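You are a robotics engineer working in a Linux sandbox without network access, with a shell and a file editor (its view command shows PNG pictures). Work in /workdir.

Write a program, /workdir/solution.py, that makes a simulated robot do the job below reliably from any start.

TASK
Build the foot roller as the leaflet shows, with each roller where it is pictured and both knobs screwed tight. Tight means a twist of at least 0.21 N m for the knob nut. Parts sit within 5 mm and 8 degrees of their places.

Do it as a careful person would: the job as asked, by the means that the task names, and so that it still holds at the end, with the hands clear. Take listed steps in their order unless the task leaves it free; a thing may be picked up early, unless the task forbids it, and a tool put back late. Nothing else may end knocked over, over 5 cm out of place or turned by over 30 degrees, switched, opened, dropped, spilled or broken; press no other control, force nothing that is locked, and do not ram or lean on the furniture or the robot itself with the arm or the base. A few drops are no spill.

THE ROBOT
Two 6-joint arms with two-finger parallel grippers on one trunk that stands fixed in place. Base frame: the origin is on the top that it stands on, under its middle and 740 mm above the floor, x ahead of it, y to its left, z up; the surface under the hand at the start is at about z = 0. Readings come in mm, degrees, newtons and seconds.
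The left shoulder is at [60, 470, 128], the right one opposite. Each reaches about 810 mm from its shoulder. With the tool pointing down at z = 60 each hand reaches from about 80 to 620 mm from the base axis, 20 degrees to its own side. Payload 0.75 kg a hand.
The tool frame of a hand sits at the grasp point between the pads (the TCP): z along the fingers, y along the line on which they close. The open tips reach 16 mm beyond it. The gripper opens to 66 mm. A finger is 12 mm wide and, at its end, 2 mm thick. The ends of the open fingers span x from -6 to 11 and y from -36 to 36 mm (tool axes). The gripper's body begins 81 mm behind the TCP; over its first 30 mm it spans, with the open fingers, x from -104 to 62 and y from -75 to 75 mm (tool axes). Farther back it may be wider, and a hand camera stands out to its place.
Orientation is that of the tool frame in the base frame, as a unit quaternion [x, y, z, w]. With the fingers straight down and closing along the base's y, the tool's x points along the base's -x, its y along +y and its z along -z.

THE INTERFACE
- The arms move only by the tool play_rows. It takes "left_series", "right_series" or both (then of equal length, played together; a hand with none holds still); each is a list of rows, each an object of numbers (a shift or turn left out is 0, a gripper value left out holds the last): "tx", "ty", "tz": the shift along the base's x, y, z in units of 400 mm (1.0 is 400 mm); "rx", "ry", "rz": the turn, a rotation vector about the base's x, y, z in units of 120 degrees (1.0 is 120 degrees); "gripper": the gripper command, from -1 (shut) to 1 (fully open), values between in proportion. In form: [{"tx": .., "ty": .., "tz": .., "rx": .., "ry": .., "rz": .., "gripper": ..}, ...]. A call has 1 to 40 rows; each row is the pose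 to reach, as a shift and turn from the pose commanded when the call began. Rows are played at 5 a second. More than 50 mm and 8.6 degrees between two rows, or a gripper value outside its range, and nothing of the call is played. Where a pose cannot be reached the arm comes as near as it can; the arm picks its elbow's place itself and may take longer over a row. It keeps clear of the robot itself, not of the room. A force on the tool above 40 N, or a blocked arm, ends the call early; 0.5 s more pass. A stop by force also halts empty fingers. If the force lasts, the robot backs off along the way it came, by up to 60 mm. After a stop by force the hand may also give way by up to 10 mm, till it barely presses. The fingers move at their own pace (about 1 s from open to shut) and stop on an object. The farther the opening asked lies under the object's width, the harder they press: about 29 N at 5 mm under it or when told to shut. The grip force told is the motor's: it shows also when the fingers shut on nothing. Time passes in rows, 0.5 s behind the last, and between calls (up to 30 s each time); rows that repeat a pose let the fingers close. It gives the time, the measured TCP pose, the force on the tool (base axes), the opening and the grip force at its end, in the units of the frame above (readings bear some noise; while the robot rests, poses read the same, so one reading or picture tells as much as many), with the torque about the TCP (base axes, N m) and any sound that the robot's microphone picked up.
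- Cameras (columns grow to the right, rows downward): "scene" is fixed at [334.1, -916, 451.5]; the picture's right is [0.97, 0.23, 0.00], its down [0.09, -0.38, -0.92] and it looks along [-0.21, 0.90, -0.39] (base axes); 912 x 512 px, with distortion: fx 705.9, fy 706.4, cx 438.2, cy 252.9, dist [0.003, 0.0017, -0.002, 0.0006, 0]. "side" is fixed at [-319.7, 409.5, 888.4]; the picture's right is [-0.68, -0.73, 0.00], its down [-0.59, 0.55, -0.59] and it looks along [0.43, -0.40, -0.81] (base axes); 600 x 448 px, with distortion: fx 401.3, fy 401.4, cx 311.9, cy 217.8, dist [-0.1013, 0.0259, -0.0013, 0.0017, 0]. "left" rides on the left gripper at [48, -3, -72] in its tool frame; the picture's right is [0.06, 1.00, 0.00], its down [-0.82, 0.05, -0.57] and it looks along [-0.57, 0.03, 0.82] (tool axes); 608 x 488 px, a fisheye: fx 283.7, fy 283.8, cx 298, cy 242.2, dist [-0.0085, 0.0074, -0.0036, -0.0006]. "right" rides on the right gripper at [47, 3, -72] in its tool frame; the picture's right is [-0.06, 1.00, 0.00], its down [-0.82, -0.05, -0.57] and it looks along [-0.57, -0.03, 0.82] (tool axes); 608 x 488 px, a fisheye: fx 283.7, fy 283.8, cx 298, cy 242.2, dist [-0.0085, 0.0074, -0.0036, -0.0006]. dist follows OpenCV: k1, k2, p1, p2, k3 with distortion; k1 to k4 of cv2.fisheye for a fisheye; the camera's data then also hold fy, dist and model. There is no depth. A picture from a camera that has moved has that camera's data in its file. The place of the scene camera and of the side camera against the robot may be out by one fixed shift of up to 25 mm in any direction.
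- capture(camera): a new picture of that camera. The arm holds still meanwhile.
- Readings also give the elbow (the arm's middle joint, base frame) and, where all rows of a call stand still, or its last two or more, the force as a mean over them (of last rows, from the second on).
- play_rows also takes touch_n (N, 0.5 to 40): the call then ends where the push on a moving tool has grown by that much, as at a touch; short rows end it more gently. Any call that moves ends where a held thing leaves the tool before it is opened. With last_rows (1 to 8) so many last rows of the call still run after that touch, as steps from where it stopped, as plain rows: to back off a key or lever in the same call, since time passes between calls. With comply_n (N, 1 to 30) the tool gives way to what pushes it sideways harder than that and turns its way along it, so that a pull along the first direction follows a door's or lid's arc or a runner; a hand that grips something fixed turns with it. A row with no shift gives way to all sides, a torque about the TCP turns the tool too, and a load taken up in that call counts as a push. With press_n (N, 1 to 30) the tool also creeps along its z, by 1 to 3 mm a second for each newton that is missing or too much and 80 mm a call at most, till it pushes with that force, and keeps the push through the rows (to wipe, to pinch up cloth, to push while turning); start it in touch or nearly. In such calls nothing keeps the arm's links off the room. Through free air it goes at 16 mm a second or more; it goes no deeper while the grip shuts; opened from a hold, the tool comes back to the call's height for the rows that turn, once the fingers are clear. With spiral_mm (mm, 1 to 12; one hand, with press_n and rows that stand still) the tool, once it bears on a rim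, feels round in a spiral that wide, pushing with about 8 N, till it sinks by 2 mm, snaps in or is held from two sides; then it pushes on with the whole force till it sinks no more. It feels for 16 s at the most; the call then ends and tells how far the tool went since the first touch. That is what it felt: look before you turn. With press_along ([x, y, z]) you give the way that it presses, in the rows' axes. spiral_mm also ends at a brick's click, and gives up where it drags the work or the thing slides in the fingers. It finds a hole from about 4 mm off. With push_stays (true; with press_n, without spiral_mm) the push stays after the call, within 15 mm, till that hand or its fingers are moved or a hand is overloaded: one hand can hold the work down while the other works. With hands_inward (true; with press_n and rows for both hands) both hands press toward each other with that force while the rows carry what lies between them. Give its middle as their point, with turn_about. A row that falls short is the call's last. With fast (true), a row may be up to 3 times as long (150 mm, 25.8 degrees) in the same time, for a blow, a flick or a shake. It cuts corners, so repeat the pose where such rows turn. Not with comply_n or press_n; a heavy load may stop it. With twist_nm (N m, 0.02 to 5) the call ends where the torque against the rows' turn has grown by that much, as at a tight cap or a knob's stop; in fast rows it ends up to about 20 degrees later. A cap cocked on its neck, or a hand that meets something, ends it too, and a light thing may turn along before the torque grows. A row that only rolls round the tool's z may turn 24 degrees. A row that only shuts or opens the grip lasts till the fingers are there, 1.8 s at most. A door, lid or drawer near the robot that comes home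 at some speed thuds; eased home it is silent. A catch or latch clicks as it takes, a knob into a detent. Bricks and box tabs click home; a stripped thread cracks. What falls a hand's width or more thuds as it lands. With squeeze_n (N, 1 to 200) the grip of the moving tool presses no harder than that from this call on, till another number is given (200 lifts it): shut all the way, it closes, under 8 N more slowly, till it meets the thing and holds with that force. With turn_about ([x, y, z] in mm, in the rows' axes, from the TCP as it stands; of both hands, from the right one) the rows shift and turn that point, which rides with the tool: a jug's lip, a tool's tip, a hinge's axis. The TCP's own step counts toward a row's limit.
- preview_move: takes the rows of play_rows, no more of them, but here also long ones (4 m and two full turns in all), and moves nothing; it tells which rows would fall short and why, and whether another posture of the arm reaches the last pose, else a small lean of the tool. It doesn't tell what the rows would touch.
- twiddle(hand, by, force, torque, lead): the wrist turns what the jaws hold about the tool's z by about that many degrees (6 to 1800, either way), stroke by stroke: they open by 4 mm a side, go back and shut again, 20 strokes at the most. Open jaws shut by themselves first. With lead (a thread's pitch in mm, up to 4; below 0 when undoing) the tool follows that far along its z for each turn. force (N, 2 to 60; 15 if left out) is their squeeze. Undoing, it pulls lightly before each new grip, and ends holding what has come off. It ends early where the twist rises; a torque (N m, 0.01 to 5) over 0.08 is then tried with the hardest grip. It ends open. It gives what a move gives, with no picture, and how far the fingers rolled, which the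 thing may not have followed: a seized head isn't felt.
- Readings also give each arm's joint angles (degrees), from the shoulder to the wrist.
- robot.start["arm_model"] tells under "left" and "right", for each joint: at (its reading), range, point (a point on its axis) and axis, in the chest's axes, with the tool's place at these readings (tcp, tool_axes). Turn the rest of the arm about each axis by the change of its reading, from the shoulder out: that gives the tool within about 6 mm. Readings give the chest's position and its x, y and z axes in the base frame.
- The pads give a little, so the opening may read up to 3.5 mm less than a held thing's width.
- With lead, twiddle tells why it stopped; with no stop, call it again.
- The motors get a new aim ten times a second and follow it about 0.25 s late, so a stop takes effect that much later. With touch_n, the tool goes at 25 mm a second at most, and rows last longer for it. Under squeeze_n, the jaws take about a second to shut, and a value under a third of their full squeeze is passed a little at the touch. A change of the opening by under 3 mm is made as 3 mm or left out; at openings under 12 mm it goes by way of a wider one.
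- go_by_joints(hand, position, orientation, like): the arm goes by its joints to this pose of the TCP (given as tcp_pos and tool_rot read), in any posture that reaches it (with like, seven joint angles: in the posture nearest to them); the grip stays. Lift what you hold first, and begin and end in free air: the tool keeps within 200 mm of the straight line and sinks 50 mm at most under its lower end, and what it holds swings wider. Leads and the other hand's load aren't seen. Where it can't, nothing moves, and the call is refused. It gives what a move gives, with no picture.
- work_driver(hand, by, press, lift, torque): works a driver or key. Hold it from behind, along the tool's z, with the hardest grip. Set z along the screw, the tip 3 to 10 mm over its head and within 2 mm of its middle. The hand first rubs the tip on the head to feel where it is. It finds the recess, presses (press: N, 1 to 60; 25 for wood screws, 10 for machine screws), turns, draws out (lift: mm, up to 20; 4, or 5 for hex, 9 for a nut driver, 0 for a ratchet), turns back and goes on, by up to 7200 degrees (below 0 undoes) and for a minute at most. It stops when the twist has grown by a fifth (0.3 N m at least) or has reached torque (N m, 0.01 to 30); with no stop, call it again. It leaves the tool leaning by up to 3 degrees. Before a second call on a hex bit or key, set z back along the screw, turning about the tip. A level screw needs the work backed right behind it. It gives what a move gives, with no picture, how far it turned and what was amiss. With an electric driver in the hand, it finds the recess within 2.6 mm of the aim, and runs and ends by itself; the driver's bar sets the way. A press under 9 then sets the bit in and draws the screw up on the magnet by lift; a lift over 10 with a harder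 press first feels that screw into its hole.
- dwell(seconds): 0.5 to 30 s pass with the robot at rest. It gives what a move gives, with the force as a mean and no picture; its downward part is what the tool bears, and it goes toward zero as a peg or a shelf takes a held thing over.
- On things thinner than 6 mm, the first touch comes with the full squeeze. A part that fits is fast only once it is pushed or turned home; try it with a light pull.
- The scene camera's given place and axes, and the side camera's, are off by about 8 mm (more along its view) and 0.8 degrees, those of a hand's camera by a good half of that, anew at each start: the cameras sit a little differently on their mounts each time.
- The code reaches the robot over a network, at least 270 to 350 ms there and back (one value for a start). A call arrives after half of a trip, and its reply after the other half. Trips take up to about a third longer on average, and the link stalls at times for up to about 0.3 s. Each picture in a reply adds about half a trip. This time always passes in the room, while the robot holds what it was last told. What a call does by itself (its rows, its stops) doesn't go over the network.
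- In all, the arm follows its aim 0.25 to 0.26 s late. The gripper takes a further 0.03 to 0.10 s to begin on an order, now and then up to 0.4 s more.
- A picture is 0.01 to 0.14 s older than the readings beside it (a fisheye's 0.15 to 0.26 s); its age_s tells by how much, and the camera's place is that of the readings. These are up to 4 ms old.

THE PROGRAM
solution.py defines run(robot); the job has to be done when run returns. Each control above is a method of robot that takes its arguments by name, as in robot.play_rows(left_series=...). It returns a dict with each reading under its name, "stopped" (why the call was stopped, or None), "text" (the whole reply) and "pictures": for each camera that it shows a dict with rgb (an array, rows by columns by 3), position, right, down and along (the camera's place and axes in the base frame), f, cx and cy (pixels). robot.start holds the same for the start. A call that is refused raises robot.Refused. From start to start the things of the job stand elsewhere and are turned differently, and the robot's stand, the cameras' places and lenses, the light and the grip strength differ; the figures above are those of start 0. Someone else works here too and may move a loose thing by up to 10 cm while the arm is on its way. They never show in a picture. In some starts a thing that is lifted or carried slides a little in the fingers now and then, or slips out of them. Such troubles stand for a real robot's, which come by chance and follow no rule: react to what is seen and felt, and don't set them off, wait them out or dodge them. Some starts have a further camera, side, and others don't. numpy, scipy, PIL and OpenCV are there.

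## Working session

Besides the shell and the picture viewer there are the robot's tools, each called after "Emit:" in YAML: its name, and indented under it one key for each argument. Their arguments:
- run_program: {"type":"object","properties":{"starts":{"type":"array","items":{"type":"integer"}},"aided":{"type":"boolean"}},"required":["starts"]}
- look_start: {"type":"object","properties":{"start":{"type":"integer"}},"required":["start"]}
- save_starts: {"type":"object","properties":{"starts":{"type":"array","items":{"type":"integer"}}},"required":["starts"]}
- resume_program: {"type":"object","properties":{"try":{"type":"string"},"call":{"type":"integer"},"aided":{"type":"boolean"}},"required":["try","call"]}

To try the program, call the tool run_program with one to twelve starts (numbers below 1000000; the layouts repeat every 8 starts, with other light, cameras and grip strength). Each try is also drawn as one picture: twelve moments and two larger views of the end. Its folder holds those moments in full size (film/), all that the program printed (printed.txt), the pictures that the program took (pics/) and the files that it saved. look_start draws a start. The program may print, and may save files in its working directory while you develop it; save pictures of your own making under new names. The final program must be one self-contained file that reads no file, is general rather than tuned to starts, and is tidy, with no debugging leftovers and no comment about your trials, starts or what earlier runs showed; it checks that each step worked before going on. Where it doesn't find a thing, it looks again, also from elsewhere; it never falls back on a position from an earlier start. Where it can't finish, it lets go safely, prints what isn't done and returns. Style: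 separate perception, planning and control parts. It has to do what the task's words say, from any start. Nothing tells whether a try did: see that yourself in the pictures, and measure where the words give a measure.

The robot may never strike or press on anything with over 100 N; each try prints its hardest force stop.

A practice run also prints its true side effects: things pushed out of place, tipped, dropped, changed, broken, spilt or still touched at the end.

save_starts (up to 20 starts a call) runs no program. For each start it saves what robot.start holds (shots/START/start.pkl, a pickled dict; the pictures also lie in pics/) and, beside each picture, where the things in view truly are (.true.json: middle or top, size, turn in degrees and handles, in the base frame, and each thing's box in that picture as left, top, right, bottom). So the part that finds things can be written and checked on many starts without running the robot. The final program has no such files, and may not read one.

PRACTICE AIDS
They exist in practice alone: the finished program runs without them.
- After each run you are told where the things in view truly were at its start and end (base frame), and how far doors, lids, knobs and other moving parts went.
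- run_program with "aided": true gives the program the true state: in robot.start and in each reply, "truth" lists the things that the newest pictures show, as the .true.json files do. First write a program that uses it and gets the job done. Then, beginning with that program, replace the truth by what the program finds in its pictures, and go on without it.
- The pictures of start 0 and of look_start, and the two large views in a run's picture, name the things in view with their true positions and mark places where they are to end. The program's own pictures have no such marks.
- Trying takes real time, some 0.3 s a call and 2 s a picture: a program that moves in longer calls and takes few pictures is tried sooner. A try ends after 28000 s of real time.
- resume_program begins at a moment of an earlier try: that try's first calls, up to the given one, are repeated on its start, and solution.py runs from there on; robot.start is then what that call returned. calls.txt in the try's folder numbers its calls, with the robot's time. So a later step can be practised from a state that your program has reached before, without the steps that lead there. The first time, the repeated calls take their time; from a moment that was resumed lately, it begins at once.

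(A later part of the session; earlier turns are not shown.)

```bash
cd /workdir; cat src/f_find.py src/b_parts.py src/e_fit.py
```

```text
# ======================================================================================
# Perception: finding things on the table
# ======================================================================================

CELL = 3.0
WELL_SEEN = 0.47


def best_views(views, point, count):
    """The nearest views that have this point in free sight."""
    views = [v for v in views if sample(v.free, v.project(point)[None])[0]]
    return sorted(views, key=lambda v: norm(v.eye - point))[:count]


def resting(kind, axis=0, angle=0.0):
    """Pose of a thing that lies on the table, turned so, with its middle over the origin."""
    if kind is LEAFLET:
        return raised(turn(0, LEAFLET_SLOPE), 6)
    pose = turn(axis, angle) @ shift(0, 0, -kind.height / 2)
    return raised(pose, -Thing(kind, pose).heights.min())


def seen_colours(points, views, others):
    """The likeness of what the views show at these points, wherever none of the others hides them."""
    samples = []
    for view in views:
        pixels = view.project(points)
        seen = sample(view.free, pixels) > 0
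        if others:
            seen &= ~Solids(others).hide(points, view.eye, -1.0).any(0)
        samples.extend(sample(view.rgb, pixels)[seen])
    return likeness(np.reshape(samples, (-1, 3)))


def colour_share(thing, views, others):
    """How much of a thing's main piece has its colour in the pictures; nan if it is out of sight."""
    piece = thing.kind.pieces[0]
    middle = piece.points.mean(0)
    points = apply(thing.pose, middle + (piece.points - middle) * 0.7)
    colours = seen_colours(points, views, [other for other in others if other is not thing])
    shares = 1 - colours["table"] if piece.colour == "steel" else colours[piece.colour]
    return shares.mean() if len(shares) > len(points) / 4 else np.nan


def rod_lead(axle, views, others):
    """How clearly a fallen axle shows as steel with table on both sides, as the edge of a sheet does not."""
    line = axle.foot + np.linspace(8, AXLE.height - 8, 16)[:, None] * axle.axis
    others = [other for other in others if other.kind is not LEAFLET]
    middle, *flanks = (seen_colours(line + way * np.cross(axle.axis, UP), views, others) for way in (0, -14, 14))
    steel, *clutter = (shares.sum() / max(len(shares), 2 * len(line)) for shares in
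                       (middle["steel"] + middle["grey"], *(1 - flank["table"] for flank in flanks)))
    return steel - max(clutter)


def label_lead(board, views):
    """How much greener a board is where its label should be than on its other side."""
    sides = []
    for side in (-1, 1):
        points = apply(board.pose, [(x, 24 * side, 10) for x in (0, -12, -6, 12, -45, -35, 35, 45)])
        facing = [v for v in views if side * unit(v.eye - points[0]) @ board.pose[:3, 1] > 0.2]
        drops = []
        for view in best_views(facing, points[0], 5):
            red, green, _ = np.log(sample(view.rgb, view.project(points)).T + 8.0)
            drops.append(np.median((red - green)[4:]) - np.median((red - green)[:4]))
        sides.append(np.clip(np.median(drops) / 0.2, 0, 1) if drops else 0.5)
    return sides[0] - sides[1]


class Overhead:
    """The table, or a board on it that serves as a shelf, pieced together from several views."""

    def __init__(self, views, shelf=None):
        self.views, self.levels = views, {}
        self.shelf, self.floor = shelf, shelf.foot[2] + shelf.kind.pieces[0].high if shelf else 0.0
        self.grid = np.stack(np.meshgrid(np.arange(-260, 560, CELL), np.arange(-620, 620, CELL),
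                                         indexing="ij"), axis=-1).astype(np.float32)

    def colours(self, z):
        """Likeness maps of the median colour on a level plane near height z."""
        z = min((4, 22, 46), key=lambda level: abs(level - z))
        if z not in self.levels:
            points = np.dstack([self.grid, np.full(self.grid.shape[:2], self.floor + z)])
            stack = np.full((len(self.views),) + points.shape, 255, np.uint8)
            count = np.zeros(points.shape[:2], int)
            for layer, view in zip(stack, self.views):
                pixels = view.project(points)
                seen = (sample(view.free, pixels) > 0) & (norm(points - view.eye, axis=2) < 1.8 * view.eye[2])
                layer[seen] = sample(view.rgb, pixels)[seen]
                count += seen
            median = np.take_along_axis(np.sort(stack, axis=0), count[None, ..., None] // 2, axis=0)[0]
            self.levels[z] = {name: share * (count > 0) for name, share in likeness(median).items()}
        return self.levels[z]

    def guesses(self, kind, rest, count, taken, around=None):
        """Poses at which a patch of the kind's colour has the shape of its main piece."""
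        piece = kind.pieces[0]
        corners = apply(rest, piece.points)
        level = 7.5 if kind is LEAFLET else corners[:, 2].mean()
        share = self.colours(1.7 * level)[piece.colour].astype(np.float32)
        size = int(norm(corners[:, :2], axis=1).max() / CELL) + 5
        patch = np.dstack([*np.mgrid[-size:size + 1, -size:size + 1] * CELL, np.full((2 * size + 1,) * 2, level)])
        is_round = piece.core == (0, 0) and abs(rest[2, 2]) > 0.9
        yaws = [0.0] if is_round else np.linspace(0, 180, 6 + size // 2, endpoint=False)
        scores = []
        for yaw in yaws:
            solid = Solids([Thing(Kind("", (piece,)), turn(2, yaw) @ rest)])
            distance = solid.distance(patch.reshape(-1, 3)).reshape(patch.shape[:2])
            inside, ring = distance < 1.5, (distance > 5) & (distance < 11)
            scores.append(cv2.filter2D(share, -1, inside / inside.sum() - ring / ring.sum()))
        best = np.max(scores, axis=0)
        peaks = np.argwhere((best == ndimage.maximum_filter(best, 9)) & (best > 0.12))
        poses = []
        for i, j in sorted(peaks, key=lambda peak: -best[tuple(peak)]):
            spot = np.r_[self.grid[i, j], self.floor + level]
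            if len(poses) == count:
                break
            if not (around and norm(spot[:2] - around[0][:2]) > around[1]
                    or self.shelf and Solids([self.shelf]).distance(spot[None])[0] > level + 1
                    or taken and Solids(taken).distance(np.array([spot, (*spot[:2], self.floor + 6)])).min() < 4):
                poses.append(standing(*spot[:2], yaws[np.argmax([s[i, j] for s in scores])], self.floor))
        flips = (0,) if is_round or kind in (*ROUND, RACK) else range(0, 360, 45 if kind is NUT else 180)
        return [pose @ turn(2, flip) @ rest for pose in poses for flip in flips]

    def rod_guesses(self, count, known):
        """The likeliest poses of a fallen axle: out on the table, or rolled up against a board."""
        rest = resting(AXLE, *AXLE.tumbles[0])
        poses = self.guesses(AXLE, rest, 4 * count, known)
        for board in [thing for thing in known if thing.kind in (*STANDS, CHEEK) and not thing.carrier]:
            aside = board.kind.pieces[0].core[1] + board.kind.pieces[0].radius + AXLE.width / 2
            poses += [standing(*apply(board.pose, (along, side * aside, 0))[:2], heading(board.pose[:3, 0])) @ rest
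                      for along in range(-105, 106, 15) for side in (-1, 1)]
        axles = [Thing(AXLE, pose) for pose in poses]
        axles.sort(key=lambda axle: -rod_lead(axle, best_views(self.views, axle.core, 7), known))
        return [axle.pose for axle in axles[:count]]

    def find(self, kinds, known, fallen=False):
        """Things of these kinds that are not known yet, the best borne out first."""
        found = []
        for kind, wanted in kinds.items():
            for tumble in ((0, 0),) * (kind is not AXLE) + kind.tumbles * fallen:
                for pose in (self.rod_guesses(wanted + 3, known) if kind is AXLE
                             else self.guesses(kind, resting(kind, *tumble), wanted + 3, known)):
                    thing = Thing(kind, pose)
                    found.append((self.confirm(thing, known), thing))
        chosen = []
        for support, thing in sorted(found, key=lambda pair: -pair[0]):
            if (support > WELL_SEEN and sum(t.kind is thing.kind for t in chosen) < kinds[thing.kind]
                    and not (chosen and Solids(chosen).distance(thing.core[None])[0] < 8)):
                chosen.append(thing)
        return chosen

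    def confirm(self, thing, known):
        """Fit a guessed thing to the views that show it best; gives the support."""
        views = best_views(self.views, thing.core, 7)
        for share in (1.0, 0.4):
            result = fit_loose(thing, views, known, 4 * share, 1.2 * share, 6 * share)
            thing.pose = result.pose
        if result.count < 30 or not colour_share(thing, views, known) > 0.35:
            return 0.0
        if thing.kind is AXLE:
            lead = rod_lead(thing, views, known)
            return result.support + 0.15 * lead if lead > 0.25 else 0.0
        return result.support + (0.1 * label_lead(thing, self.views) if thing.kind in (FRAME, CHEEK) else 0)


# ======================================================================================
# The kit and its leaflet
# ======================================================================================


@dataclass(frozen=True)
class Piece:
    """A convex solid: a core rectangle, grown by a radius, between two heights."""

    radius: float
    low: float
    high: float
    centre: tuple = (0.0, 0.0)
    core: tuple = (0.0, 0.0)
    colour: str = "steel"
    bevel: float = 0.0
    rough: float = 0.1
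    corners: int = 32

    @cached_property
    def points(self):
        angles = (np.arange(self.corners) + 0.5) * 2 * np.pi / self.corners
        ring = np.c_[np.cos(angles), np.sin(angles)]
        levels = ((self.bevel, self.low), (0, self.low + self.bevel),
                  (0, self.high - self.bevel), (self.bevel, self.high))
        return np.concatenate([np.c_[self.centre + np.sign(ring) * self.core + ring * (self.radius - cut),
                                     np.full(len(ring), z)] for cut, z in levels])


@dataclass(frozen=True)
class Hole:
    """The countersunk mouth of a hole, facing up (1) or down (-1)."""

    centre: tuple
    radius: float
    mouth: float
    facing: int = 1


@dataclass(frozen=True, eq=False)
class Kind:
    """A kind of thing: its width in the grip, and the turns (axis, angle) that it may fall over by."""

    name: str
    pieces: tuple
    holes: tuple = ()
    width: float = 0.0
    tumbles: tuple = ()

    @property
    def height(self):
        return max(piece.high for piece in self.pieces)

    @property
    def colour(self):
        return self.pieces[0].colour


@dataclass(eq=False)
class Thing:
    """A thing in the room.  Its origin is the middle of its foot as it stands upright."""

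    kind: Kind
    pose: np.ndarray
    carrier: object = None  # the stand, gripper or arm that it rides on

    @property
    def foot(self):
        return self.pose[:3, 3]

    @property
    def axis(self):
        return self.pose[:3, 2]

    @property
    def middle(self):
        return self.foot + self.axis * self.kind.height / 2

    @property
    def top(self):
        return self.foot + self.axis * self.kind.height

    @property
    def core(self):
        """The middle of its main piece."""
        return apply(self.pose, self.kind.pieces[0].points.mean(0))

    @property
    def heights(self):
        return np.concatenate([apply(self.pose, piece.points)[:, 2] for piece in self.kind.pieces])

    @property
    def crown(self):
        return self.heights.max()

    @property
    def upright(self):
        return self.axis[2] > 0.95


def roller(name, colour, height, radius, rough):
    return Kind(name, (Piece(radius, 0, height, colour=colour, bevel=2.7, rough=rough),),
                (Hole((0, 0, height), 6.55, 8.1), Hole((0, 0, 0), 6.55, 8.1, -1)), 37.0, ((1, 90),))


# In the axes of the frame and of the cheek, the green label faces -y and x runs from left to right.
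SOCKETS = ((-51.8, 8.7), (0.0, 8.7), (51.8, 8.7))
STUDS = ((-96.7, -6.1), (96.7, -6.1))
RACK_SOCKETS = ((-46.0, 0.0), (0.0, 0.0), (46.0, 0.0))
SOCKET_FLOOR, BOARD_TOP, SHOULDER, STUD_TOP = 5.0, 20.0, 131.0, 163.0
AXLE_TOP, THREAD_START, CHEEK_TOP = 141.0, 157.0, SHOULDER + BOARD_TOP

BOARD = Piece(10.7, 0, BOARD_TOP, core=(103.9, 13.2), colour="wood", bevel=0.8)
FRAME = Kind("frame", (BOARD, *(Piece(6, BOARD_TOP, SHOULDER, at, bevel=0.5) for at in STUDS),
                       *(Piece(3, SHOULDER, STUD_TOP, at, bevel=0.7) for at in STUDS)),
             tuple(Hole((*at, BOARD_TOP), 6.3, 8.0) for at in SOCKETS))
CHEEK = Kind("top cheek", (BOARD,), (*(Hole((*at, BOARD_TOP), 3.3, 5.3) for at in STUDS),
                                     *(Hole((*at, 0), 3.3, 5.3, -1) for at in STUDS),
                                     *(Hole((*at, 0), 6.3, 8.0, -1) for at in SOCKETS)),
             48.0, ((0, 180), (0, 90), (0, -90)))
RACK = Kind("rack", (Piece(4, 0, 28, core=(66, 20), colour="yellow", bevel=1.0),))
AXLE = Kind("axle", (Piece(6, 0, 136, bevel=2.0),), (), 12.0, ((1, 90),))
NUT = Kind("knob nut", (Piece(16.3, 13, 25, colour="grey", bevel=1.5, rough=0.5, corners=6),
                        Piece(8.25, 0, 13, colour="grey")), (), 30.0, ((1, 180), (1, 90), (1, 64)))
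RIBBED = roller("ribbed roller", "wood", 27, 18.6, 0.4)
KNOBBED = roller("knobbed roller", "brown", 27, 17.9, 0.9)
LONG = roller("long roller", "red", 54, 18.3, 0.4)
ROLLERS = (RIBBED, KNOBBED, LONG)
ROUND = (*ROLLERS, AXLE)  # alike from all sides and either way up
STANDS = (FRAME, RACK)
LEAFLET = Kind("leaflet", (Piece(1.5, -1, 0, (0, 149), (208.8, 147.8), rough=0.5, corners=4),))
LEAFLET_SLOPE = 60.0
KIT = {FRAME: 1, RACK: 1, CHEEK: 1, AXLE: 3, RIBBED: 4, KNOBBED: 4, LONG: 2, NUT: 2}

# Steps 3 to 6 of the leaflet: which roller goes on which axle (left, middle, right).
ROLLER_STEPS = (((0, RIBBED), (1, LONG), (2, KNOBBED)), ((0, KNOBBED), (2, RIBBED)),
                ((0, RIBBED), (1, LONG), (2, KNOBBED)), ((0, KNOBBED), (2, RIBBED)))


class Solids:
    """The pieces of several things, for asking about distances and lines of sight."""

    def __init__(self, things):
        pairs = [(thing, piece) for thing in things for piece in thing.kind.pieces]
        self.frames = np.array([inv(t.pose @ shift(*p.centre, (p.low + p.high) / 2)) for t, p in pairs])
        self.core = np.array([p.core for _, p in pairs])[:, None]
        self.radius = np.array([p.radius for _, p in pairs])[:, None]
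        self.half = np.array([(p.high - p.low) / 2 for _, p in pairs])[:, None]

    def _local(self, points):
        return points @ self.frames[:, :3, :3].transpose(0, 2, 1) + self.frames[:, None, :3, 3]

    def distance(self, points):
        """Each point's distance from the nearest piece; below zero inside one."""
        local = np.abs(self._local(points))
        flat = np.maximum(local[..., :2] - self.core, 0)
        side, over = np.hypot(flat[..., 0], flat[..., 1]) - self.radius, local[..., 2] - self.half
        return (np.hypot(np.maximum(side, 0), np.maximum(over, 0))
                + np.minimum(np.maximum(side, over), 0)).min(0)

    def hide(self, points, eye, margin):
        """For each piece, grown by a margin, the points that it hides from the eye."""
        start = self._local(points)
        way = self._local(eye[None]) - start + 1e-9
        radius = self.radius + margin
        box = np.concatenate([self.core + radius[..., None], self.half[..., None] + margin], axis=-1)
        one, two = (-box - start) / way, (box - start) / way
        enter, leave = np.minimum(one, two).max(-1).clip(0), np.maximum(one, two).min(-1).clip(None, 1)
        nearest = np.clip(-(start * way)[..., :2].sum(-1) / (way ** 2)[..., :2].sum(-1), enter, leave)
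        inside = False
        for share in (nearest, (enter + leave) / 2):
            flat = np.abs(start + way * share[..., None])[..., :2] - self.core
            inside = inside | (norm(np.maximum(flat, 0), axis=-1) < radius)
        return inside & (enter < leave)


# ======================================================================================
# Perception: fitting a thing's outline to pictures
# ======================================================================================

# Colours pale from shade to glare.  Each is given, at these levels of log(green), by log(red / green),
# log(green / blue) and how common that level is for it; last comes the scatter of the two ratios.
LEVELS = (4.0, 4.7, 5.05, 5.3, 5.55)
COLOURS = {
    "table": ((-0.17, -0.19, -0.19, -0.19, -0.14), (0.05, 0.04, 0.03, 0.01, 0), (0.1, 0.7, 1, 1, 0.3), 0.047),
    "wood": ((0.24, 0.15, 0.13, 0.1, 0.02), (0.43, 0.29, 0.26, 0.22, 0.1), (0.1, 0.3, 0.6, 1, 2), 0.065),
    "yellow": ((0.33, 0.29, 0.25, 0.19, 0.1), (0.7, 0.65, 0.62, 0.56, 0.4), (0.2, 0.6, 1, 1, 0.3), 0.085),
    "brown": ((0.35, 0.35, 0.26, 0.15, 0.06), (0.25, 0.22, 0.15, 0.08, 0.03), (1, 1, 0.7, 0.2, 0.02), 0.075),
    "red": ((0.72, 0.66, 0.48, 0.31, 0.1), (0.35, 0.3, 0.17, 0.11, 0.05), (1, 1, 0.5, 0.2, 0.01), 0.09),
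    "grey": ((0.02, 0.02, 0.01, 0, 0), (0, -0.01, 0, 0, 0), (1, 1, 0.4, 0.05, 0.01), 0.05),
    "steel": ((0, 0, 0, 0, 0), (0, 0, 0.01, 0.01, 0), (0.02, 0.1, 0.6, 1, 1), 0.055)}


def likeness(rgb):
    """For each pixel, the share that each known colour has in explaining it."""
    red, green, blue = np.moveaxis(np.log(np.asarray(rgb, np.float32) + 8), -1, 0)
    shares = []
    for *curves, scatter in COLOURS.values():
        reddish, yellowish, common = (np.interp(green, LEVELS, curve) for curve in curves)
        miss = (red - green - reddish) ** 2 + (green - blue - yellowish) ** 2
        shares.append(common / np.square(np.square(1 + miss / (6 * scatter ** 2))))
    return dict(zip(COLOURS, shares / np.sum(shares, axis=0)))


def colour_cast(pictures):
    """A camera's excess of log(red), log(green) and log(blue), judged by the table top."""
    pixels = np.concatenate([np.reshape(picture["rgb"][::8, ::8], (-1, 3)) for picture in pictures])
    table = pixels[np.argsort(-likeness(pixels)["table"])[:len(pixels) // 5]]
    red, green, blue = np.log(table + 8.0).T
    reddish, yellowish = (np.interp(green, LEVELS, curve) for curve in COLOURS["table"][:2])
    return np.clip([np.median(red - green - reddish), 0, np.median(blue - green + yellowish)], -0.15, 0.15)


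def sample(image, pixels):
    pixels = np.asarray(pixels, np.float32)
    grid = pixels.reshape(len(pixels), -1, 2)
    return cv2.remap(image, grid, None, cv2.INTER_LINEAR).reshape(pixels.shape[:-1] + image.shape[2:])


def outlines(thing, view):
    """Closed curves along which the picture should show edges: points, piece, colour, roughness."""
    for number, piece in enumerate(thing.kind.pieces):
        corners = silhouette(apply(thing.pose, piece.points), view.eye)
        dense = np.linspace(corners, np.roll(corners, -1, axis=0), 6, axis=1).reshape(-1, 3)
        run = np.r_[0, np.cumsum(norm(np.diff(view.project(dense), axis=0), axis=1))]
        stops = np.linspace(0, run[-1], int(np.clip(run[-1] / 3, 16, 260)), endpoint=False)
        yield np.array([np.interp(stops, run, c) for c in dense.T]).T, number, piece.colour, piece.rough
    eye = apply(inv(thing.pose), view.eye)
    if thing.kind is AXLE and norm(view.eye - thing.top) < 200:
        rod, angles = AXLE.pieces[0], np.radians(heading(eye) + np.linspace(-70, 70, 14))
        arc = np.c_[np.cos(angles), np.sin(angles), np.ones(len(angles))]
        chamfer = np.r_[arc * (rod.radius, rod.radius, rod.high - rod.bevel),
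                        arc[::-1] * (rod.radius - rod.bevel, rod.radius - rod.bevel, rod.high)]
        yield apply(thing.pose, chamfer), 0, rod.colour, rod.rough
    for hole in thing.kind.holes:
        sight = eye - hole.centre
        steep, scale = hole.facing * unit(sight)[2], view.focal[0] / norm(sight)
        radii = {hole.radius} if steep > 0.45 else set()
        if steep > 0.2 and (hole.mouth - hole.radius) * scale > 3.5:
            radii.add(hole.mouth)
        for radius in radii:
            count = int(np.clip(3 * radius * scale, 10, 50))
            angles = np.arange(count) * 2 * np.pi / count
            ring = np.c_[radius * np.cos(angles), radius * np.sin(angles),
                         np.full(count, 0.8 * hole.facing * (radius - hole.mouth))]
            yield apply(thing.pose, ring + hole.centre), 0, "hole", 0.15


class Edges:
    """The edges that one picture shows near a thing's expected outline."""

    def __init__(self, thing, view, others, frame, spread, reach):
        curves = list(outlines(thing, view))
        sizes = [len(curve[0]) for curve in curves]
        points = np.concatenate([curve[0] for curve in curves])
        owners, colours, rough = (np.repeat([c[k] for c in curves], sizes) for k in (1, 2, 3))
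        pixels, normals = view.project(points), []
        for loop in np.split(pixels, np.cumsum(sizes)[:-1]):
            normal = unit(np.roll(loop, -1, axis=0) - np.roll(loop, 1, axis=0))[:, ::-1] * (1, -1)
            normals.append(normal * np.sign(np.sum(normal * (loop - loop.mean(0)))))
        toward = unit(view.eye - points)
        # Between a nut's knob and boss no edge shows, whichever is in front.
        hidden = Solids([thing]).hide(points + toward * (-40 if thing.kind is NUT else 1), view.eye, 0.0)
        hidden[owners, np.arange(len(owners))] = False
        seen = (sample(view.free, pixels) > 0) & ~hidden.any(0)
        if others is not None:
            seen &= ~others.hide(points + 2 * toward, view.eye, 0.6).any(0)
        self.count = seen.sum()
        if not self.count:
            return
        points, self.pixels, self.normals = points[seen], pixels[seen], np.concatenate(normals)[seen]
        local = apply(inv(frame), points)
        self.slopes = np.stack([((view.project(apply(frame @ from_vector(v), local)) - self.pixels)
                                 * self.normals).sum(1) * 100 for v in np.diag(spread) / 100], axis=1)
        self.blur = np.hypot(0.7, rough[seen] * view.focal[0] / norm(points - view.eye, axis=1))
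        width = int(np.clip(reach * norm(self.slopes, axis=1).max(), 0, 40) + 3 * self.blur.max()) + 5
        self._find(view, colours[seen], np.arange(-width, width + 1))

    def _find(self, view, colours, steps):
        """Along each normal, keep the likeliest edges: where they lie and what they are worth."""
        grid = self.pixels[:, None] + self.normals[:, None] * steps[:, None]
        along = self.normals[:, None, ::-1] * (1, -1)
        strips = np.mean([sample(view.rgb, grid + along * k) for k in range(-2, 3)], axis=0)
        change = ndimage.gaussian_filter1d(strips, 0.7, axis=1, order=1)
        change = norm(change @ [[0.33, 1.2, 0.0], [0.34, -1.2, 1.0], [0.33, 0.0, -1.0]], axis=-1)
        worth = change / (change + 0.018 * (ndimage.uniform_filter1d(strips.mean(-1), 5, axis=1) + 40))
        for colour, share in likeness(strips).items():
            mine = colours == colour
            if colour != "steel" and mine.any():
                inside, outside = np.roll(share[mine], 2, axis=1), np.roll(share[mine], -3, axis=1)
                worth[mine] *= (0.3 + 0.7 * inside) * (1 - 0.5 * outside)
        before, after = np.roll(change, 1, axis=1), np.roll(change, -1, axis=1)
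        worth *= (change > before) & (change >= after) & (sample(view.free, grid) > 0)
        worth[:, :2] = worth[:, -3:] = 0
        places = steps + np.clip((after - before) / (4 * change - 2 * before - 2 * after + 1e-6), -1, 1)
        best = np.argsort(-worth, axis=1)[:, :10]
        self.places, self.worth = (np.take_along_axis(a, best, axis=1) for a in (places, worth))


@dataclass
class Fit:
    """A fitted pose; support is the share of the outline that the pictures bear out."""

    pose: np.ndarray
    support: float = 0.0
    count: int = 0

    @property
    def evidence(self):
        return self.count * (self.support - 0.35)


def search(slopes, places, worth, blur):
    """The change of pose, in units of its spread, that lays most outline points on edges."""
    chance = np.random.default_rng(0)
    few = chance.permutation(len(slopes))[:350]
    slopes, places, worth, blur = slopes[few], places[few], worth[few], blur[few]
    steps, rows = np.arange(-100, 101, dtype=np.float32) / 2, np.arange(len(few))[:, None]

    def table(widening):
        gaps = (steps - places[..., None].astype(np.float32)) / np.hypot(blur, widening)[:, None, None]
        return (worth[..., None] / (1 + gaps ** 2 / 2)).max(1)

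    def scores(trials, values):
        columns = np.clip(2 * slopes @ trials.T + 100.5, 0, 200).astype(int)
        return values[rows, columns].sum(0) - 0.4 * (trials ** 2).sum(1)

    active = norm(slopes, axis=0) > 0
    leaders = np.zeros((1, 6))
    for scatter in (1.2, 0.45, 0.2):
        values = table(0.12 * scatter * norm(slopes, axis=1))
        trials = np.r_[leaders, leaders[chance.integers(len(leaders), size=700)]
                       + scatter * active * chance.normal(size=(700, 6))]
        leaders = trials[np.argsort(-scores(trials, values))[:12]]
    best, values = leaders[0], table(0.5)
    strengths, ways = np.linalg.eigh(slopes.T @ slopes)
    for way in list(ways.T[strengths > 1e-6][::-1]) * 2:
        trials = best + np.linspace(-1, 1, 61)[:, None] ** 3 * 2.5 * way
        best = trials[scores(trials, values).argmax()]
    return best


def fit(thing, views, spread, others=(), frame=None):
    """Lay a thing's outline on the pictures' edges.

    The spread tells how far it may be shifted along and turned about the axes of the frame, which
    by default are the base's, at the thing's middle.  The others may hide parts of it.
    """
    frame = shift(*thing.middle) if frame is None else frame
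    others = [other for other in others if other is not thing]
    others = Solids(others) if others else None
    spread, change, pose = np.asarray(spread, float), np.zeros(6), thing.pose
    for reach in (2.5, 0.3, 0.0):
        found = [Edges(replace(thing, pose=pose), view, others, frame @ shift(*(change * spread)[:3]),
                       spread, reach) for view in views]
        found = [edges for edges in found if edges.count]
        if sum(edges.count for edges in found) < 12:
            return Fit(thing.pose)
        slopes, places, worth, blur = (np.concatenate([getattr(edges, name) for edges in found])
                                       for name in ("slopes", "places", "worth", "blur"))
        step = search(slopes, places, worth, blur) if reach > 1 else np.zeros(6)
        for widening in (1.6, 1.3, 1.0, 1.0):
            gaps = places - (slopes @ step)[:, None]
            near = worth * np.exp(-0.25 * (gaps / (widening * blur[:, None])) ** 2)
            weight = near * worth / (near.sum(1, keepdims=True) + 0.15) / (1.5 * blur[:, None]) ** 2
            step += np.linalg.solve(slopes.T * weight.sum(1) @ slopes + np.eye(6),
                                    slopes.T @ (weight * gaps).sum(1) - change - step)
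        change += step
        pose = frame @ from_vector(change * spread) @ inv(frame) @ thing.pose
    return Fit(pose, near.max(1).mean(), len(near))


def fit_loose(thing, views, others, across, height, around):
    """Fit a thing that rests on a level top and may be off by so much; a nut on its side may have rolled."""
    spin = np.degrees(around / norm(thing.kind.pieces[0].points, axis=1).max())
    if thing.kind is NUT and abs(thing.axis[2]) < 0.9:
        frame = shift(*thing.middle) @ turn(2, heading(thing.axis)) @ turn(1, angle_between(thing.axis, UP) - 90)
        return fit(thing, views, (across, across, height, 1.5 * spin, 0, spin), others, frame)
    return fit(thing, views, (across, across, height, 0, 0, 0 if thing.kind in ROUND and thing.upright else spin),
               others)


def fit_board(attempt, pose, reach, lead):
    """Fit a board near a pose, or up to so far along if the evidence there leads by so much.

    Its long edges and evenly spaced holes also fit where it has shifted lengthwise.
    """
    near = attempt(pose)
    rival = max((attempt(near.pose @ shift(way, 0, 0)) for way in np.arange(-reach, reach + 1, 13)),
                key=lambda result: result.evidence)
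    if rival.evidence > near.evidence + lead and rival.support > near.support + 0.03:
        return attempt(attempt(rival.pose).pose)
    return near


def fit_cheek(attempt, pose):
    """Fit the cheek either way round; from above, only its holes tell its ends apart."""
    near = fit_board(attempt, pose, 104, 3)
    rival = attempt(near.pose @ turn(2, 180))
    return rival if rival.evidence > near.evidence + 3 else near
```

```bash
cd /workdir; cat src/p_job.py
```

```text
# ======================================================================================
# Control: handling the parts
# ======================================================================================

CLEAR_HEIGHT = 215.0


class Hands:
    """Looks for parts, picks them up and puts them down, with one arm on the move at a time."""

    def __init__(self, robot):
        self.kinematics = [make_kinematics(robot.start, hand) for hand in HANDS]
        self.arm, self.other = (Arm(robot, kinematics) for kinematics in self.kinematics)
        self.scene = Scene()

    def room(self, without=None):
        arm = self.arm
        things = [thing for thing in self.scene.things if thing not in (without, arm.load)]
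        return Room(arm.kinematics, things, arm.opening, arm.load and arm.load.kind, arm.grip)

    def go(self, pose):
        room = self.room()
        goal = room.joints(pose)
        if goal is None:
            raise Trouble("a pose is out of reach")
        self.arm.travel(room.route(self.arm.q, goal))

    def rise(self, height, step=20.0):
        """Go straight up, as far as reach allows."""
        arm, room = self.arm, self.room()
        for way in np.arange(height, 2, -8):
            q = arm.kinematics.joints(raised(arm.pose, way))
            if q is not None and room.span(q) < LONGEST_SPAN + 5 and np.all((JOINT_LOW < q) & (q < JOINT_HIGH - 2)):
                arm.move(raised(arm.pose, way), step, lead=1)
                return

    def park(self):
        self.go(survey_pose(self.arm.kinematics, *AT_REST))

    def use(self, hand):
        """Change over to this hand; the other one gets out of the way unless it steadies the frame."""
        if self.arm.hand != hand:
            if not self.arm.steadying:
                self.park()
            self.arm, self.other = self.other, self.arm
            self.scene.things = self.scene.beside(self.arm.body) + [self.other.body]

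    def withdraw(self):
        """Lift the hands clear of the work; one that carries nothing opens first."""
        for arm in [self.arm] + [self.other] * self.other.steadying:
            self.use(arm.hand)
            if arm.load is None and arm.squeezing:
                arm.relax()
                arm.set_opening(min(arm.opening + 18, FULL_OPENING))
            arm.steadying = False
            self.rise(min(CLEAR_HEIGHT - arm.pose[2, 3], 40), 8)
            self.rise(ABOVE_ALL - arm.load.heights.min() if arm.load else CLEAR_HEIGHT - arm.pose[2, 3])

    @contextmanager
    def trying(self, pose):
        """If what follows fails, planning will prefer other tool poses to this one."""
        try:
            yield
        except Trouble:
            self.scene.mishaps.append(pose)
            raise

    def survey(self):
        """Picture the table from many sides, calibrate the arms from that and find the things."""
        arms, views = (self.arm, self.other), []
        calibration = Calibration({arm.hand: arm.kinematics for arm in arms})

        def visit(arm, *spot):
            arm.travel([arm.q, arm.kinematics.joints(survey_pose(arm.kinematics, *spot))])

        for arm in arms:
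            arm.travel([arm.q, arm.q - (0, max(285 - arm.pose[2, 3], 5) / 7, 0, 0, 0, 0)])
            visit(arm, *AT_REST)
        for variation in ((0, 0, 0, 0, 0, 0), (-20, -8, 15, 25, 4, 0), (10, -15, 5, -25, 8, 0)):
            for arm in arms:
                tools, pictures = [], []
                for spot in SURVEY:
                    visit(arm, *np.add(spot, variation))
                    tools.append(stated_tool(arm.reply, arm.hand))
                    pictures.append(arm.picture())
                visit(arm, *AT_REST)
                if not any(variation):
                    arm.kinematics.fit_mount(tools, [stated_camera(picture) for picture in pictures])
                    arm.kinematics.camera_cast = colour_cast(pictures)
                for picture in pictures:
                    views.append(View(picture, arm.kinematics, arm.opening))
                    calibration.add(views[-1])
            if calibration.solve():
                self.scene = Scene()
                self.scene.take_stock(views[-2 * len(SURVEY):])
                self.scene.things.append(self.other.body)
                if not self.scene.missing:
                    return
        if self.scene.missing[FRAME]:
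            raise Trouble("the frame was not found")

    def search(self, near, thorough):
        """Look around a spot with the free hands, and on over the whole table if thorough or something is missing."""
        carrying = [arm.hand for arm in (self.arm, self.other) if arm.load]
        spots = [(kinematics.hand, number, survey_pose(kinematics, *spot)) for kinematics in self.kinematics
                 for number, spot in enumerate(SURVEY) if kinematics.hand not in carrying]
        spots.sort(key=lambda spot: norm(apply(spot[2], (-90, 0, 250)) - near * (1, 1, 0)))
        views = []
        for group in (spots,) if thorough else (spots[:5], spots[5:12], spots[12:]):
            for hand, _, pose in sorted(group, key=lambda spot: (spot[0] != self.arm.hand, spot[1])):
                self.use(hand)
                if self.arm.opening < FULL_OPENING - 4:
                    self.arm.set_opening(FULL_OPENING)
                self.go(pose)
                views.append(self.arm.look())
            self.scene.review(views)
            if not self.scene.missing:
                break
        for hand in carrying:
            self.use(hand)

    def sight(self, thing, first):
        """Look at a thing that is to be gripped; it must still be about where it was."""
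        scene, before, view = self.scene, replace(thing), self.arm.look()
        if first:
            scene.review([view])
        seen = thing in scene.things and scene.track(thing.carrier or thing, [view])
        if thing.carrier and thing.kind is not CHEEK:
            seen = scene.track_seated(thing, [view])
        if not seen:
            if not (thing.carrier and thing.kind is CHEEK):
                scene.things = scene.beside(thing)
            raise Trouble(f"the {thing.kind.name} is not where it was")
        if norm(thing.middle - before.middle) > 10 or thing.pose[:3, 0] @ before.pose[:3, 0] < 0:
            raise Trouble(f"the {thing.kind.name} has been moved")

    def close_on(self, grasp):
        """Bring the fingers around a thing, looking at it on the way, and shut them."""
        self.use(grasp.hand)
        arm, thing = self.arm, grasp.thing
        thing.pose = grasp.pose @ grasp.grip
        with self.trying(grasp.pose):
            arm.set_opening(grasp.opening)
            self.go(self.room(thing).highest(grasp.entry @ grasp.pose, max(200 - grasp.pose[2, 3], 80)))
            self.sight(thing, first=True)
            over = thing.crown + 30 - grasp.pose[2, 3] + NUT.height * (thing.kind is CHEEK)
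            arm.move(grasp.entry @ raised(thing.pose @ inv(grasp.grip), over), rest=2)
            self.sight(thing, first=False)
            pose = thing.pose @ inv(grasp.grip)
            arm.settle(grasp.entry @ raised(pose, over), across=1.6, height=5, tilt=1.2, spin=1.5, tries=3)
            arm.move(grasp.entry @ raised(pose, 1.5), 9, lead=1)
            if grasp.entry[:3, 3].any():
                arm.move(pose, 4, lead=1)
            arm.settle(pose, across=1.1, height=1.8 if thing.upright else 1.0, tilt=1.2, spin=1.5, tries=4)
            miss = apply(inv(arm.pose), pose[:3, 3])
            if norm(miss) < 7 + 0.4 * norm(grasp.entry[:3, 3]):
                arm.set_opening(0)
            if not arm.squeezing or abs(arm.opening - thing.kind.width) > 4.5:
                arm.set_opening(grasp.opening)
                raise Trouble(f"the {thing.kind.name} was not gripped")
        return shift(miss[0], 0, miss[2]) @ grasp.grip

    def pick(self, grasp):
        grip = self.close_on(grasp)
        arm, thing = self.arm, grasp.thing
        arm.load, arm.grip, arm.first_grip, thing.carrier = thing, grip, grip, arm.body
        arm.move(grasp.entry @ raised(arm.pose, 32), 6, lead=1)
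        self.rise((ABOVE_ALL if thing.upright else 70) - thing.heights.min())
        self.check_grip(arm.look())

    def check_grip(self, view):
        self.scene.track_held(self.arm.load, view)
        self.arm.grip = inv(view.tool) @ self.arm.load.pose

    def release(self, margin=10.0):
        """Let go of the held part and lift the fingers off it."""
        arm, thing = self.arm, self.arm.load
        arm.relax()
        arm.load = thing.carrier = None
        arm.set_opening(thing.kind.width + margin)
        self.rise(max(thing.crown + 22 - arm.pose[2, 3], 15), 8)

    def put_down(self, goal):
        """Set the held part on a free spot of the table."""
        arm, thing = self.arm, self.arm.load
        choice = choose_put_down(arm.kinematics, self.scene, thing, arm.grip, goal)
        if choice.cost == np.inf:
            raise Trouble(f"there is no room to put the {thing.kind.name} down")
        spot = choice.pose @ inv(set_down_pose(thing.kind, arm.grip))
        self.scene.mishaps.append(choice.pose)
        self.go(raised(choice.pose, 45))
        self.check_grip(arm.look())
        pose = spot @ set_down_pose(thing.kind, arm.grip)
        arm.move(raised(pose, 9), 9)
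        arm.settle(raised(pose, 7), across=4, height=3, tilt=0.5, tries=4)
        arm.move(raised(pose, -0.5), 1.5, lead=1, touching=True)
        self.release(18)
        thing.pose = shift(*(thing.core - Thing(thing.kind, pose @ arm.grip).core)[:2], 0) @ pose @ arm.grip

    def relay(self, parts, goal):
        """Set one of these parts down anew, handier for its goal; False if none can be taken."""
        grasp = choose_relay(self.kinematics, self.scene, parts, goal)
        if grasp.cost < np.inf:
            self.pick(grasp)
            self.put_down(goal)
        return grasp.cost < np.inf


# ======================================================================================
# Control: the assembly
# ======================================================================================

ATTEMPTS = 8
NUDGES = np.array([(0, 0), (0, 0), (0, 1), (0, -1), (1, 0), (-1, 0)])
WIGGLES = {CHEEK: (9, 2.0), NUT: (7.5, 1.2)}  # how far past the mouth, and how wide
MOST_STROKES = 30
MOST_LEAN = 1.0  # up to this, the chamfers lead an axle into its hole in the cheek
FRAME_WEIGHT = 7.5  # N as read; no single part pulls the hand down as much
TIGHT = 0.44  # N m as read; less the joint's friction, that is well over the 0.21 that is asked for


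class Builder(Hands):
    """Fills the leaflet's places one by one."""

    def __init__(self, robot):
        super().__init__(robot)
        self.places = leaflet_places()

    def axle_of(self, place):
        return next(p.part for p in self.places if p.kind is AXLE and p.foot[:2] == place.foot[:2])

    def level(self, part):
        """Height of a part's foot over the frame's."""
        return part.foot[2] - self.scene.frame.foot[2]

    def spot(self, place):
        return place.pose(self.scene.frame, 0)[:3, 3]

    def target(self, place, spin, height, nudge=(0, 0)):
        """The tool's pose that has the held part in line with its place, at this height.

        A roller meets its axle's top wherever that leans to; farther down it stands the axle upright.
        """
        pose = place.pose(self.scene.frame, height, spin)
        if place.kind in ROLLERS and height > AXLE_TOP - 20:
            axle = self.axle_of(place)
            pose[:3, 3] = axle.foot + axle.axis * (height - SOCKET_FLOOR)
        return shift(*nudge, 0) @ pose @ inv(self.arm.grip)

    def measure_frame(self, view):
        """Measure the held part and the frame; True if the frame is about where it was."""
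        frame, before = self.scene.frame, self.scene.frame.pose
        if self.arm.load:
            self.check_grip(view)
        seen = self.scene.track(frame, [view]) or self.scene.relocate(frame, [view])
        change = difference(before, frame.pose)
        if self.arm.load and self.arm.load.kind is CHEEK and norm(change) < 5:
            self.scene.move(frame, moved(before, change / 4))  # the cheek hides most of the frame
        return seen and norm(change) < 10

    def straighten(self, axle, grasp):
        """Take hold of a top roller where its leaning axle has it, and bring it over the socket."""
        arm, part = self.arm, grasp.thing
        offset = shift(*axle.axis[:2] * (part.middle[2] - axle.foot[2]), 0)
        grip = self.close_on(replace(grasp, pose=offset @ part.pose @ inv(grasp.grip)))
        part.pose = inv(offset) @ part.pose
        goal = raised(part.pose, 3) @ inv(grip)
        arm.move(goal, 1.5, lead=1, touching=True)
        arm.settle(goal, grip[:3, 3], height=3, tilt=1.5, tries=3)
        arm.set_opening(grasp.opening)
        self.withdraw()

    def true_up(self, axle):
        """Look at a filled axle from above, and right it if it would miss its hole in the cheek."""
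        scene, place = self.scene, [p for p in self.places if p.kind in ROLLERS and self.axle_of(p) is axle][-1]
        for _ in range(3):
            place.part.pose = place.pose(scene.frame, place.foot[2])
            grasp = choose_regrip(self.kinematics, scene, place.part)
            if grasp.cost == np.inf:
                return
            place.part.pose = grasp.pose @ grasp.grip
            self.use(grasp.hand)
            with self.trying(grasp.pose):
                self.go(raised(grasp.pose, 85))
            view = self.arm.look()
            if not (self.measure_frame(view) and scene.track_seated(axle, [view], 0.44)):
                scene.mishaps.append(grasp.pose)
            elif angle_between(axle.axis, UP) > MOST_LEAN:
                self.straighten(axle, grasp)
            else:
                return

    def study(self, place, grasp):
        """Measure the frame with the hand that is to bring a part, while its camera has a free view."""
        self.use(grasp.hand)
        self.arm.set_opening(grasp.opening)
        pose = choose_delivery(self.arm.kinematics, self.scene, place, grasp.grip).pose
        with self.trying(pose):
            self.go(hover_pose(self.room(), pose, place.kind))
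            if not self.measure_frame(self.arm.look()):
                raise Trouble("the frame is not where it was")

    def view_frame(self):
        """Measure the frame from either side of the middle axle's place."""
        for pose in side_views(self.room(), self.scene.frame, self.places[1]):
            self.go(pose)
            if self.measure_frame(self.arm.look()):
                return

    def make_room(self, parts):
        """Draw the frame over the table, away from one of these parts; False if that would not help."""
        drag = choose_drag(self.kinematics, self.scene, parts)
        if drag.cost == np.inf:
            return False
        self.use(drag.hand)
        arm, frame = self.arm, self.scene.frame
        self.view_frame()
        pose, goal = frame.pose @ inv(drag.grip), frame.pose @ drag.change
        with self.trying(drag.pose):
            arm.set_opening(POST_OPENING)
            self.go(pose @ STAND_OFF)
            try:
                arm.settle(pose @ STAND_OFF, across=2, height=2, tilt=2, tries=3)
                arm.move(pose, 6, lead=1)
                arm.settle(pose, across=1.5, height=2, tilt=2, tries=3)
                arm.set_opening(0)
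                if abs(arm.opening - POST_WIDTH) > 4.5:
                    raise Trouble("the frame's post was not gripped")
                arm.move(goal @ inv(drag.grip), 3, lead=1, touching=True)
                self.scene.move(frame, goal)
            finally:
                arm.relax()
                arm.set_opening(POST_OPENING)
                arm.move(arm.pose @ STAND_OFF, 6, lead=1)
        self.view_frame()
        return True

    def fetch(self, place):
        """Pick up a part for this place, first standing it up, passing it on or making room if need be."""
        for _ in range(5):
            grasp = choose_fetch(self.kinematics, self.scene, place)
            if grasp.cost < np.inf:
                if place.kind is CHEEK:
                    self.study(place, grasp)
                self.pick(grasp)
                return
            parts, goal = self.scene.unused(place.kind), self.spot(place)
            if not (self.relay(parts, goal) or self.relay(self.scene.crowding(parts), goal) or self.make_room(parts)):
                break
        for part in self.scene.unused(place.kind):  # they may have been misread; the next search finds them anew
            self.scene.things.remove(part)
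        raise Trouble(f"no {place.kind.name} can be fetched")

    def give_back(self, place, reason):
        """Put the held part down, so that the next attempt takes it anew."""
        self.put_down(self.spot(place))
        raise Trouble(f"the {place.name} {reason}")

    def approach(self, place):
        """Carry the held part to where the camera sees its place, and measure both."""
        arm, scene = self.arm, self.scene
        for _ in range(3):
            if badly_held(place.kind, arm.grip, arm.first_grip):
                self.give_back(place, "has shifted in the fingers")
            delivery = choose_delivery(arm.kinematics, scene, place, arm.grip, arm.load)
            if delivery.cost == np.inf:
                raise Trouble(f"the place of the {place.name} cannot be reached with this grip")
            room = self.room()
            hover = hover_pose(room, delivery.pose, place.kind)
            with self.trying(delivery.pose):
                if place.kind is AXLE and norm(difference(arm.pose, hover) * (1, 1, 0, 1, 1, 1)) > 15:
                    self.go(room.highest(hover, 115))
                    if not self.measure_frame(arm.look()):
                        continue
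                    hover = hover_pose(room, self.target(place, delivery.spin, BOARD_TOP), AXLE)
                    arm.move(hover, 18, rest=2)
                else:
                    self.go(hover)
            view = arm.look()
            if not self.measure_frame(view):
                scene.mishaps.append(delivery.pose)
                continue
            if place.kind in ROLLERS:
                scene.track_seated(self.axle_of(place), [view])
            if norm(difference(self.target(place, delivery.spin, HANDLING[place.kind].mouth), delivery.pose)) < 9:
                return delivery
        raise Trouble("the frame was not seen clearly")

    def line_up(self, place, spin, nudge):
        """Bring the held part just over the mouth of its place."""
        arm, height = self.arm, HANDLING[place.kind].mouth + 7
        if place.kind is not AXLE:
            arm.move(self.target(place, spin, max(self.level(arm.load) - 15, height + 5), nudge), 15)
        for _ in range(4):
            goal = self.target(place, spin, height, nudge)
            if norm(difference(arm.pose, goal)) > 4:
                arm.move(goal, 8)
            arm.settle(goal, arm.grip[:3, 3], height=2, spin=0.35 if place.kind is CHEEK else 3)
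            if arm.pushing:
                self.rise(15, 6)
            self.check_grip(arm.look())
            miss = (self.target(place, spin, height, nudge) @ arm.grip)[:3, 3] - arm.load.foot
            if norm(miss[:2]) < 1.3 and abs(miss[2]) < 4:
                return

    def highest_hole(self, holes):
        """Measure the held cheek for the level of the highest of these holes in its underside."""
        self.check_grip(self.arm.look())
        return apply(inv(self.scene.frame.pose) @ self.arm.load.pose, [(*at, 0) for at in holes])[:, 2].max()

    def enter(self, place, spin, depth, nudge):
        """Lower the held part so far past the mouth; True if it went in."""
        arm, mouth = self.arm, HANDLING[place.kind].mouth
        if place.kind in WIGGLES:
            way, width = WIGGLES[place.kind]
            arm.move(self.target(place, spin, mouth + 2, nudge), 3, lead=1, touching=True)
            arm.wiggle(self.target(place, spin, mouth - way, nudge), width)
        arm.move(self.target(place, spin, mouth - depth, nudge), 3, lead=1, touching=True)
        if place.kind is not CHEEK:
            return self.level(arm.load) < mouth - 0.45 * depth
        # Pushed on with only one stud in its hole, the cheek would wedge.
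        return self.highest_hole(STUDS) < mouth - 3

    def back_out(self, place):
        """Lift the held part off its place; if the frame comes along, set it down again."""
        arm = self.arm
        arm.relax()
        low = arm.pose
        self.rise(HANDLING[place.kind].mouth + 25 - self.level(arm.load), 6)
        if arm.force[2] < -FRAME_WEIGHT:
            arm.move(low, 3, touching=True)
            self.scene.things.remove(arm.load)
            self.release()
            raise Trouble(f"the {place.name} is wedged")

    def work_home(self, place, nudge):
        """Work the cheek down over the axles; if one stays in its way, put it aside again."""
        height = self.highest_hole(SOCKETS)
        for _ in range(2):
            if height > SHOULDER + 4:
                self.arm.wiggle(self.target(place, 0, SHOULDER - 2, nudge))
                height = self.highest_hole(SOCKETS)
        if height > AXLE_TOP - 3:
            self.back_out(place)
            self.give_back(place, "does not go down over the axles")

    def insert(self, place):
        """Bring the held part down into or onto its place; it is still held afterward."""
        arm, mouth = self.arm, HANDLING[place.kind].mouth
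        for _ in NUDGES:
            delivery = self.approach(place)
            nudge = NUDGES[place.misses % len(NUDGES)] * (1.2 if place.kind is NUT else 2.5)
            self.line_up(place, delivery.spin, nudge)
            depth = min(mouth - delivery.height + 0.5, 13)
            if self.enter(place, delivery.spin, depth, nudge):
                goal = self.target(place, delivery.spin, delivery.height, nudge)
                if self.level(arm.load) > delivery.height + 1.5:
                    arm.move(goal, 6, touching=True)
                if place.kind is CHEEK:
                    self.work_home(place, nudge)
                    return
                self.check_grip(arm.look())
                if self.level(arm.load) < mouth - 0.5 * depth and angle_between(arm.load.axis, UP) < 5:
                    if place.kind in ROLLERS:
                        arm.settle(goal, arm.grip[:3, 3], across=1.0, height=3, tilt=1.5, tries=2)
                    if place.kind is NUT:
                        arm.touch_down()
                    return
            place.misses += 1
            self.back_out(place)
            if place.kind is NUT and place.misses % 2 == 0:
                with self.trying(delivery.pose):
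                    self.give_back(place, "misses its stud and may have swung in the fingers")
        self.scene.mishaps.append(delivery.pose)
        raise Trouble(f"the {place.name} does not go into place")

    def inspect(self, place):
        """Look whether a part sits at this place: from where the hand is, then from either side."""
        scene = self.scene
        for pose in itertools.chain([None], side_views(self.room(), scene.frame, place)):
            if pose is not None:
                self.go(pose)
            view = self.arm.look()
            place.part = scene.find_on(scene.frame, place.kind, place.foot, [view])
            self.measure_frame(view)
            if place.part:
                return

    def bring(self, place):
        """Fetch a part, set it at its place and see that it sits there."""
        if self.arm.load is None:
            for nut in hemmed_in(self.kinematics, self.scene, self.places) if place.kind is not NUT else ():
                self.relay([nut], nut.foot)
            for axle in self.scene.all_of(AXLE) if place.kind is CHEEK else ():
                self.true_up(axle)
            self.fetch(place)
        self.insert(place)
        self.scene.things.remove(self.arm.load)
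        self.release(18 if place.kind is NUT else 10)
        self.rise(CLEAR_HEIGHT - 10 - self.arm.pose[2, 3])
        self.inspect(place)
        if place.part is None:
            raise Trouble(f"the {place.name} is not seen at its place")

    def tighten(self, place):
        """Screw a nut down with one hand while the other keeps the frame from turning."""
        nut = place.part
        steady, grasp = choose_tightening(self.kinematics, self.scene, place)
        if grasp.cost == np.inf:
            raise Trouble(f"the {place.name} cannot be reached for turning")
        nut.pose = grasp.pose @ grasp.grip
        self.close_on(steady)
        self.arm.steadying = True
        self.close_on(replace(grasp, pose=nut.pose @ inv(grasp.grip)))
        with self.trying(grasp.pose):
            self.turn_home(nut.pose @ inv(grasp.grip), grasp.opening)
        self.arm.relax()
        self.arm.set_opening(grasp.opening)
        self.rise(25, 8)
        seen = self.scene.track_seated(nut, [self.arm.look()])
        self.withdraw()
        if not seen or self.level(nut) > CHEEK_TOP + 3.5:
            raise Trouble(f"the {place.name} is not seen to sit on the cheek")

    def turn_home(self, start, opening):
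        """Turn the gripped nut stroke by stroke, and by small steps once it bears, till it is tight."""
        arm, home = self.arm, self.arm.q[5]
        lowest = self.scene.frame.foot[2] + CHEEK_TOP + HANDLING[NUT].hold + 1
        for stroke in range(MOST_STROKES):
            if stroke % 6 == 0 and start[2, 3] > lowest + 2:
                arm.move(raised(arm.pose, -1.0), 1, lead=1, touching=True)
            arm.roll(home + STROKE, 15, twist_nm=0.12)
            while arm.q[5] < home + STROKE - 6 and arm.twist < TIGHT:
                arm.roll(max(arm.aim[5], arm.q[5]) + 4, 2)
            if abs(arm.opening - NUT.width) > 4.5:
                raise Trouble("the knob nut is no longer between the fingers")
            if arm.twist >= TIGHT:
                return
            arm.set_opening(opening)
            arm.roll(home, 22)
            goal = raised(start, max(-stroke / 3, lowest - start[2, 3]))
            arm.settle(goal, across=1.8, height=2.5, tilt=1.5, tries=2)
            arm.set_opening(0)
        raise Trouble("the knob nut does not come tight")

    def clear_drop_sites(self, place):
        """Take small things away from where a part for this place fell; it may lie on or behind them."""
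        for thing in self.scene.crowding([part for part in self.scene.dropped if part.kind is place.kind]):
            if thing in self.scene.things:
                self.relay([thing], self.spot(place))

    def recover(self, place, attempt):
        """Get clear, and look how things stand before the next attempt."""
        scene, near, thorough = self.scene, self.arm.pose[:3, 3], attempt % 3 == 0
        for arm in (self.arm, self.other):
            scene.dropped += [thing for thing in scene.things if thing.carrier is arm.body and thing is not arm.load]
        scene.things = [thing for thing in scene.things if thing not in scene.dropped]
        if place.part not in scene.things:
            place.part = None
        self.withdraw()
        if not place.part and scene.missing[place.kind] and norm((near - self.spot(place))[:2]) < 50:
            self.inspect(place)
        if thorough and not (place.part or self.arm.load):
            self.clear_drop_sites(place)
        self.search(near, thorough)
        if self.arm.load and attempt % 2 == 0:
            self.put_down(self.spot(place))

    def complete(self, place):
        for attempt in range(ATTEMPTS):
            try:
                if attempt:
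                    self.recover(place, attempt)
                if place.part is None:
                    self.bring(place)
                if place.kind is NUT:
                    self.tighten(place)
                place.done = True
                return
            except Trouble as trouble:
                print(f"{place.name}: {trouble}")

    def build(self):
        self.survey()
        for place in self.places:
            self.complete(place)
            if not place.done and place.kind is not NUT:
                return

    def finish(self):
        """Put down what is still held and take the hands away."""
        for arm in (self.arm, self.other):
            if arm is self.arm or arm.load:
                self.use(arm.hand)
                self.withdraw()
                if self.arm.load:
                    self.put_down(self.arm.pose[:3, 3])
        self.park()


def run(robot):
    builder = Builder(robot)
    for step in (builder.build, builder.finish):
        try:
            step()
        except Trouble as trouble:
            print(f"Stopped: {trouble}")
    undone = [place.name for place in builder.places if not place.done]
    print("Not done: " + ", ".join(undone) if undone else "The foot roller is built and both knobs are tight.")
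```

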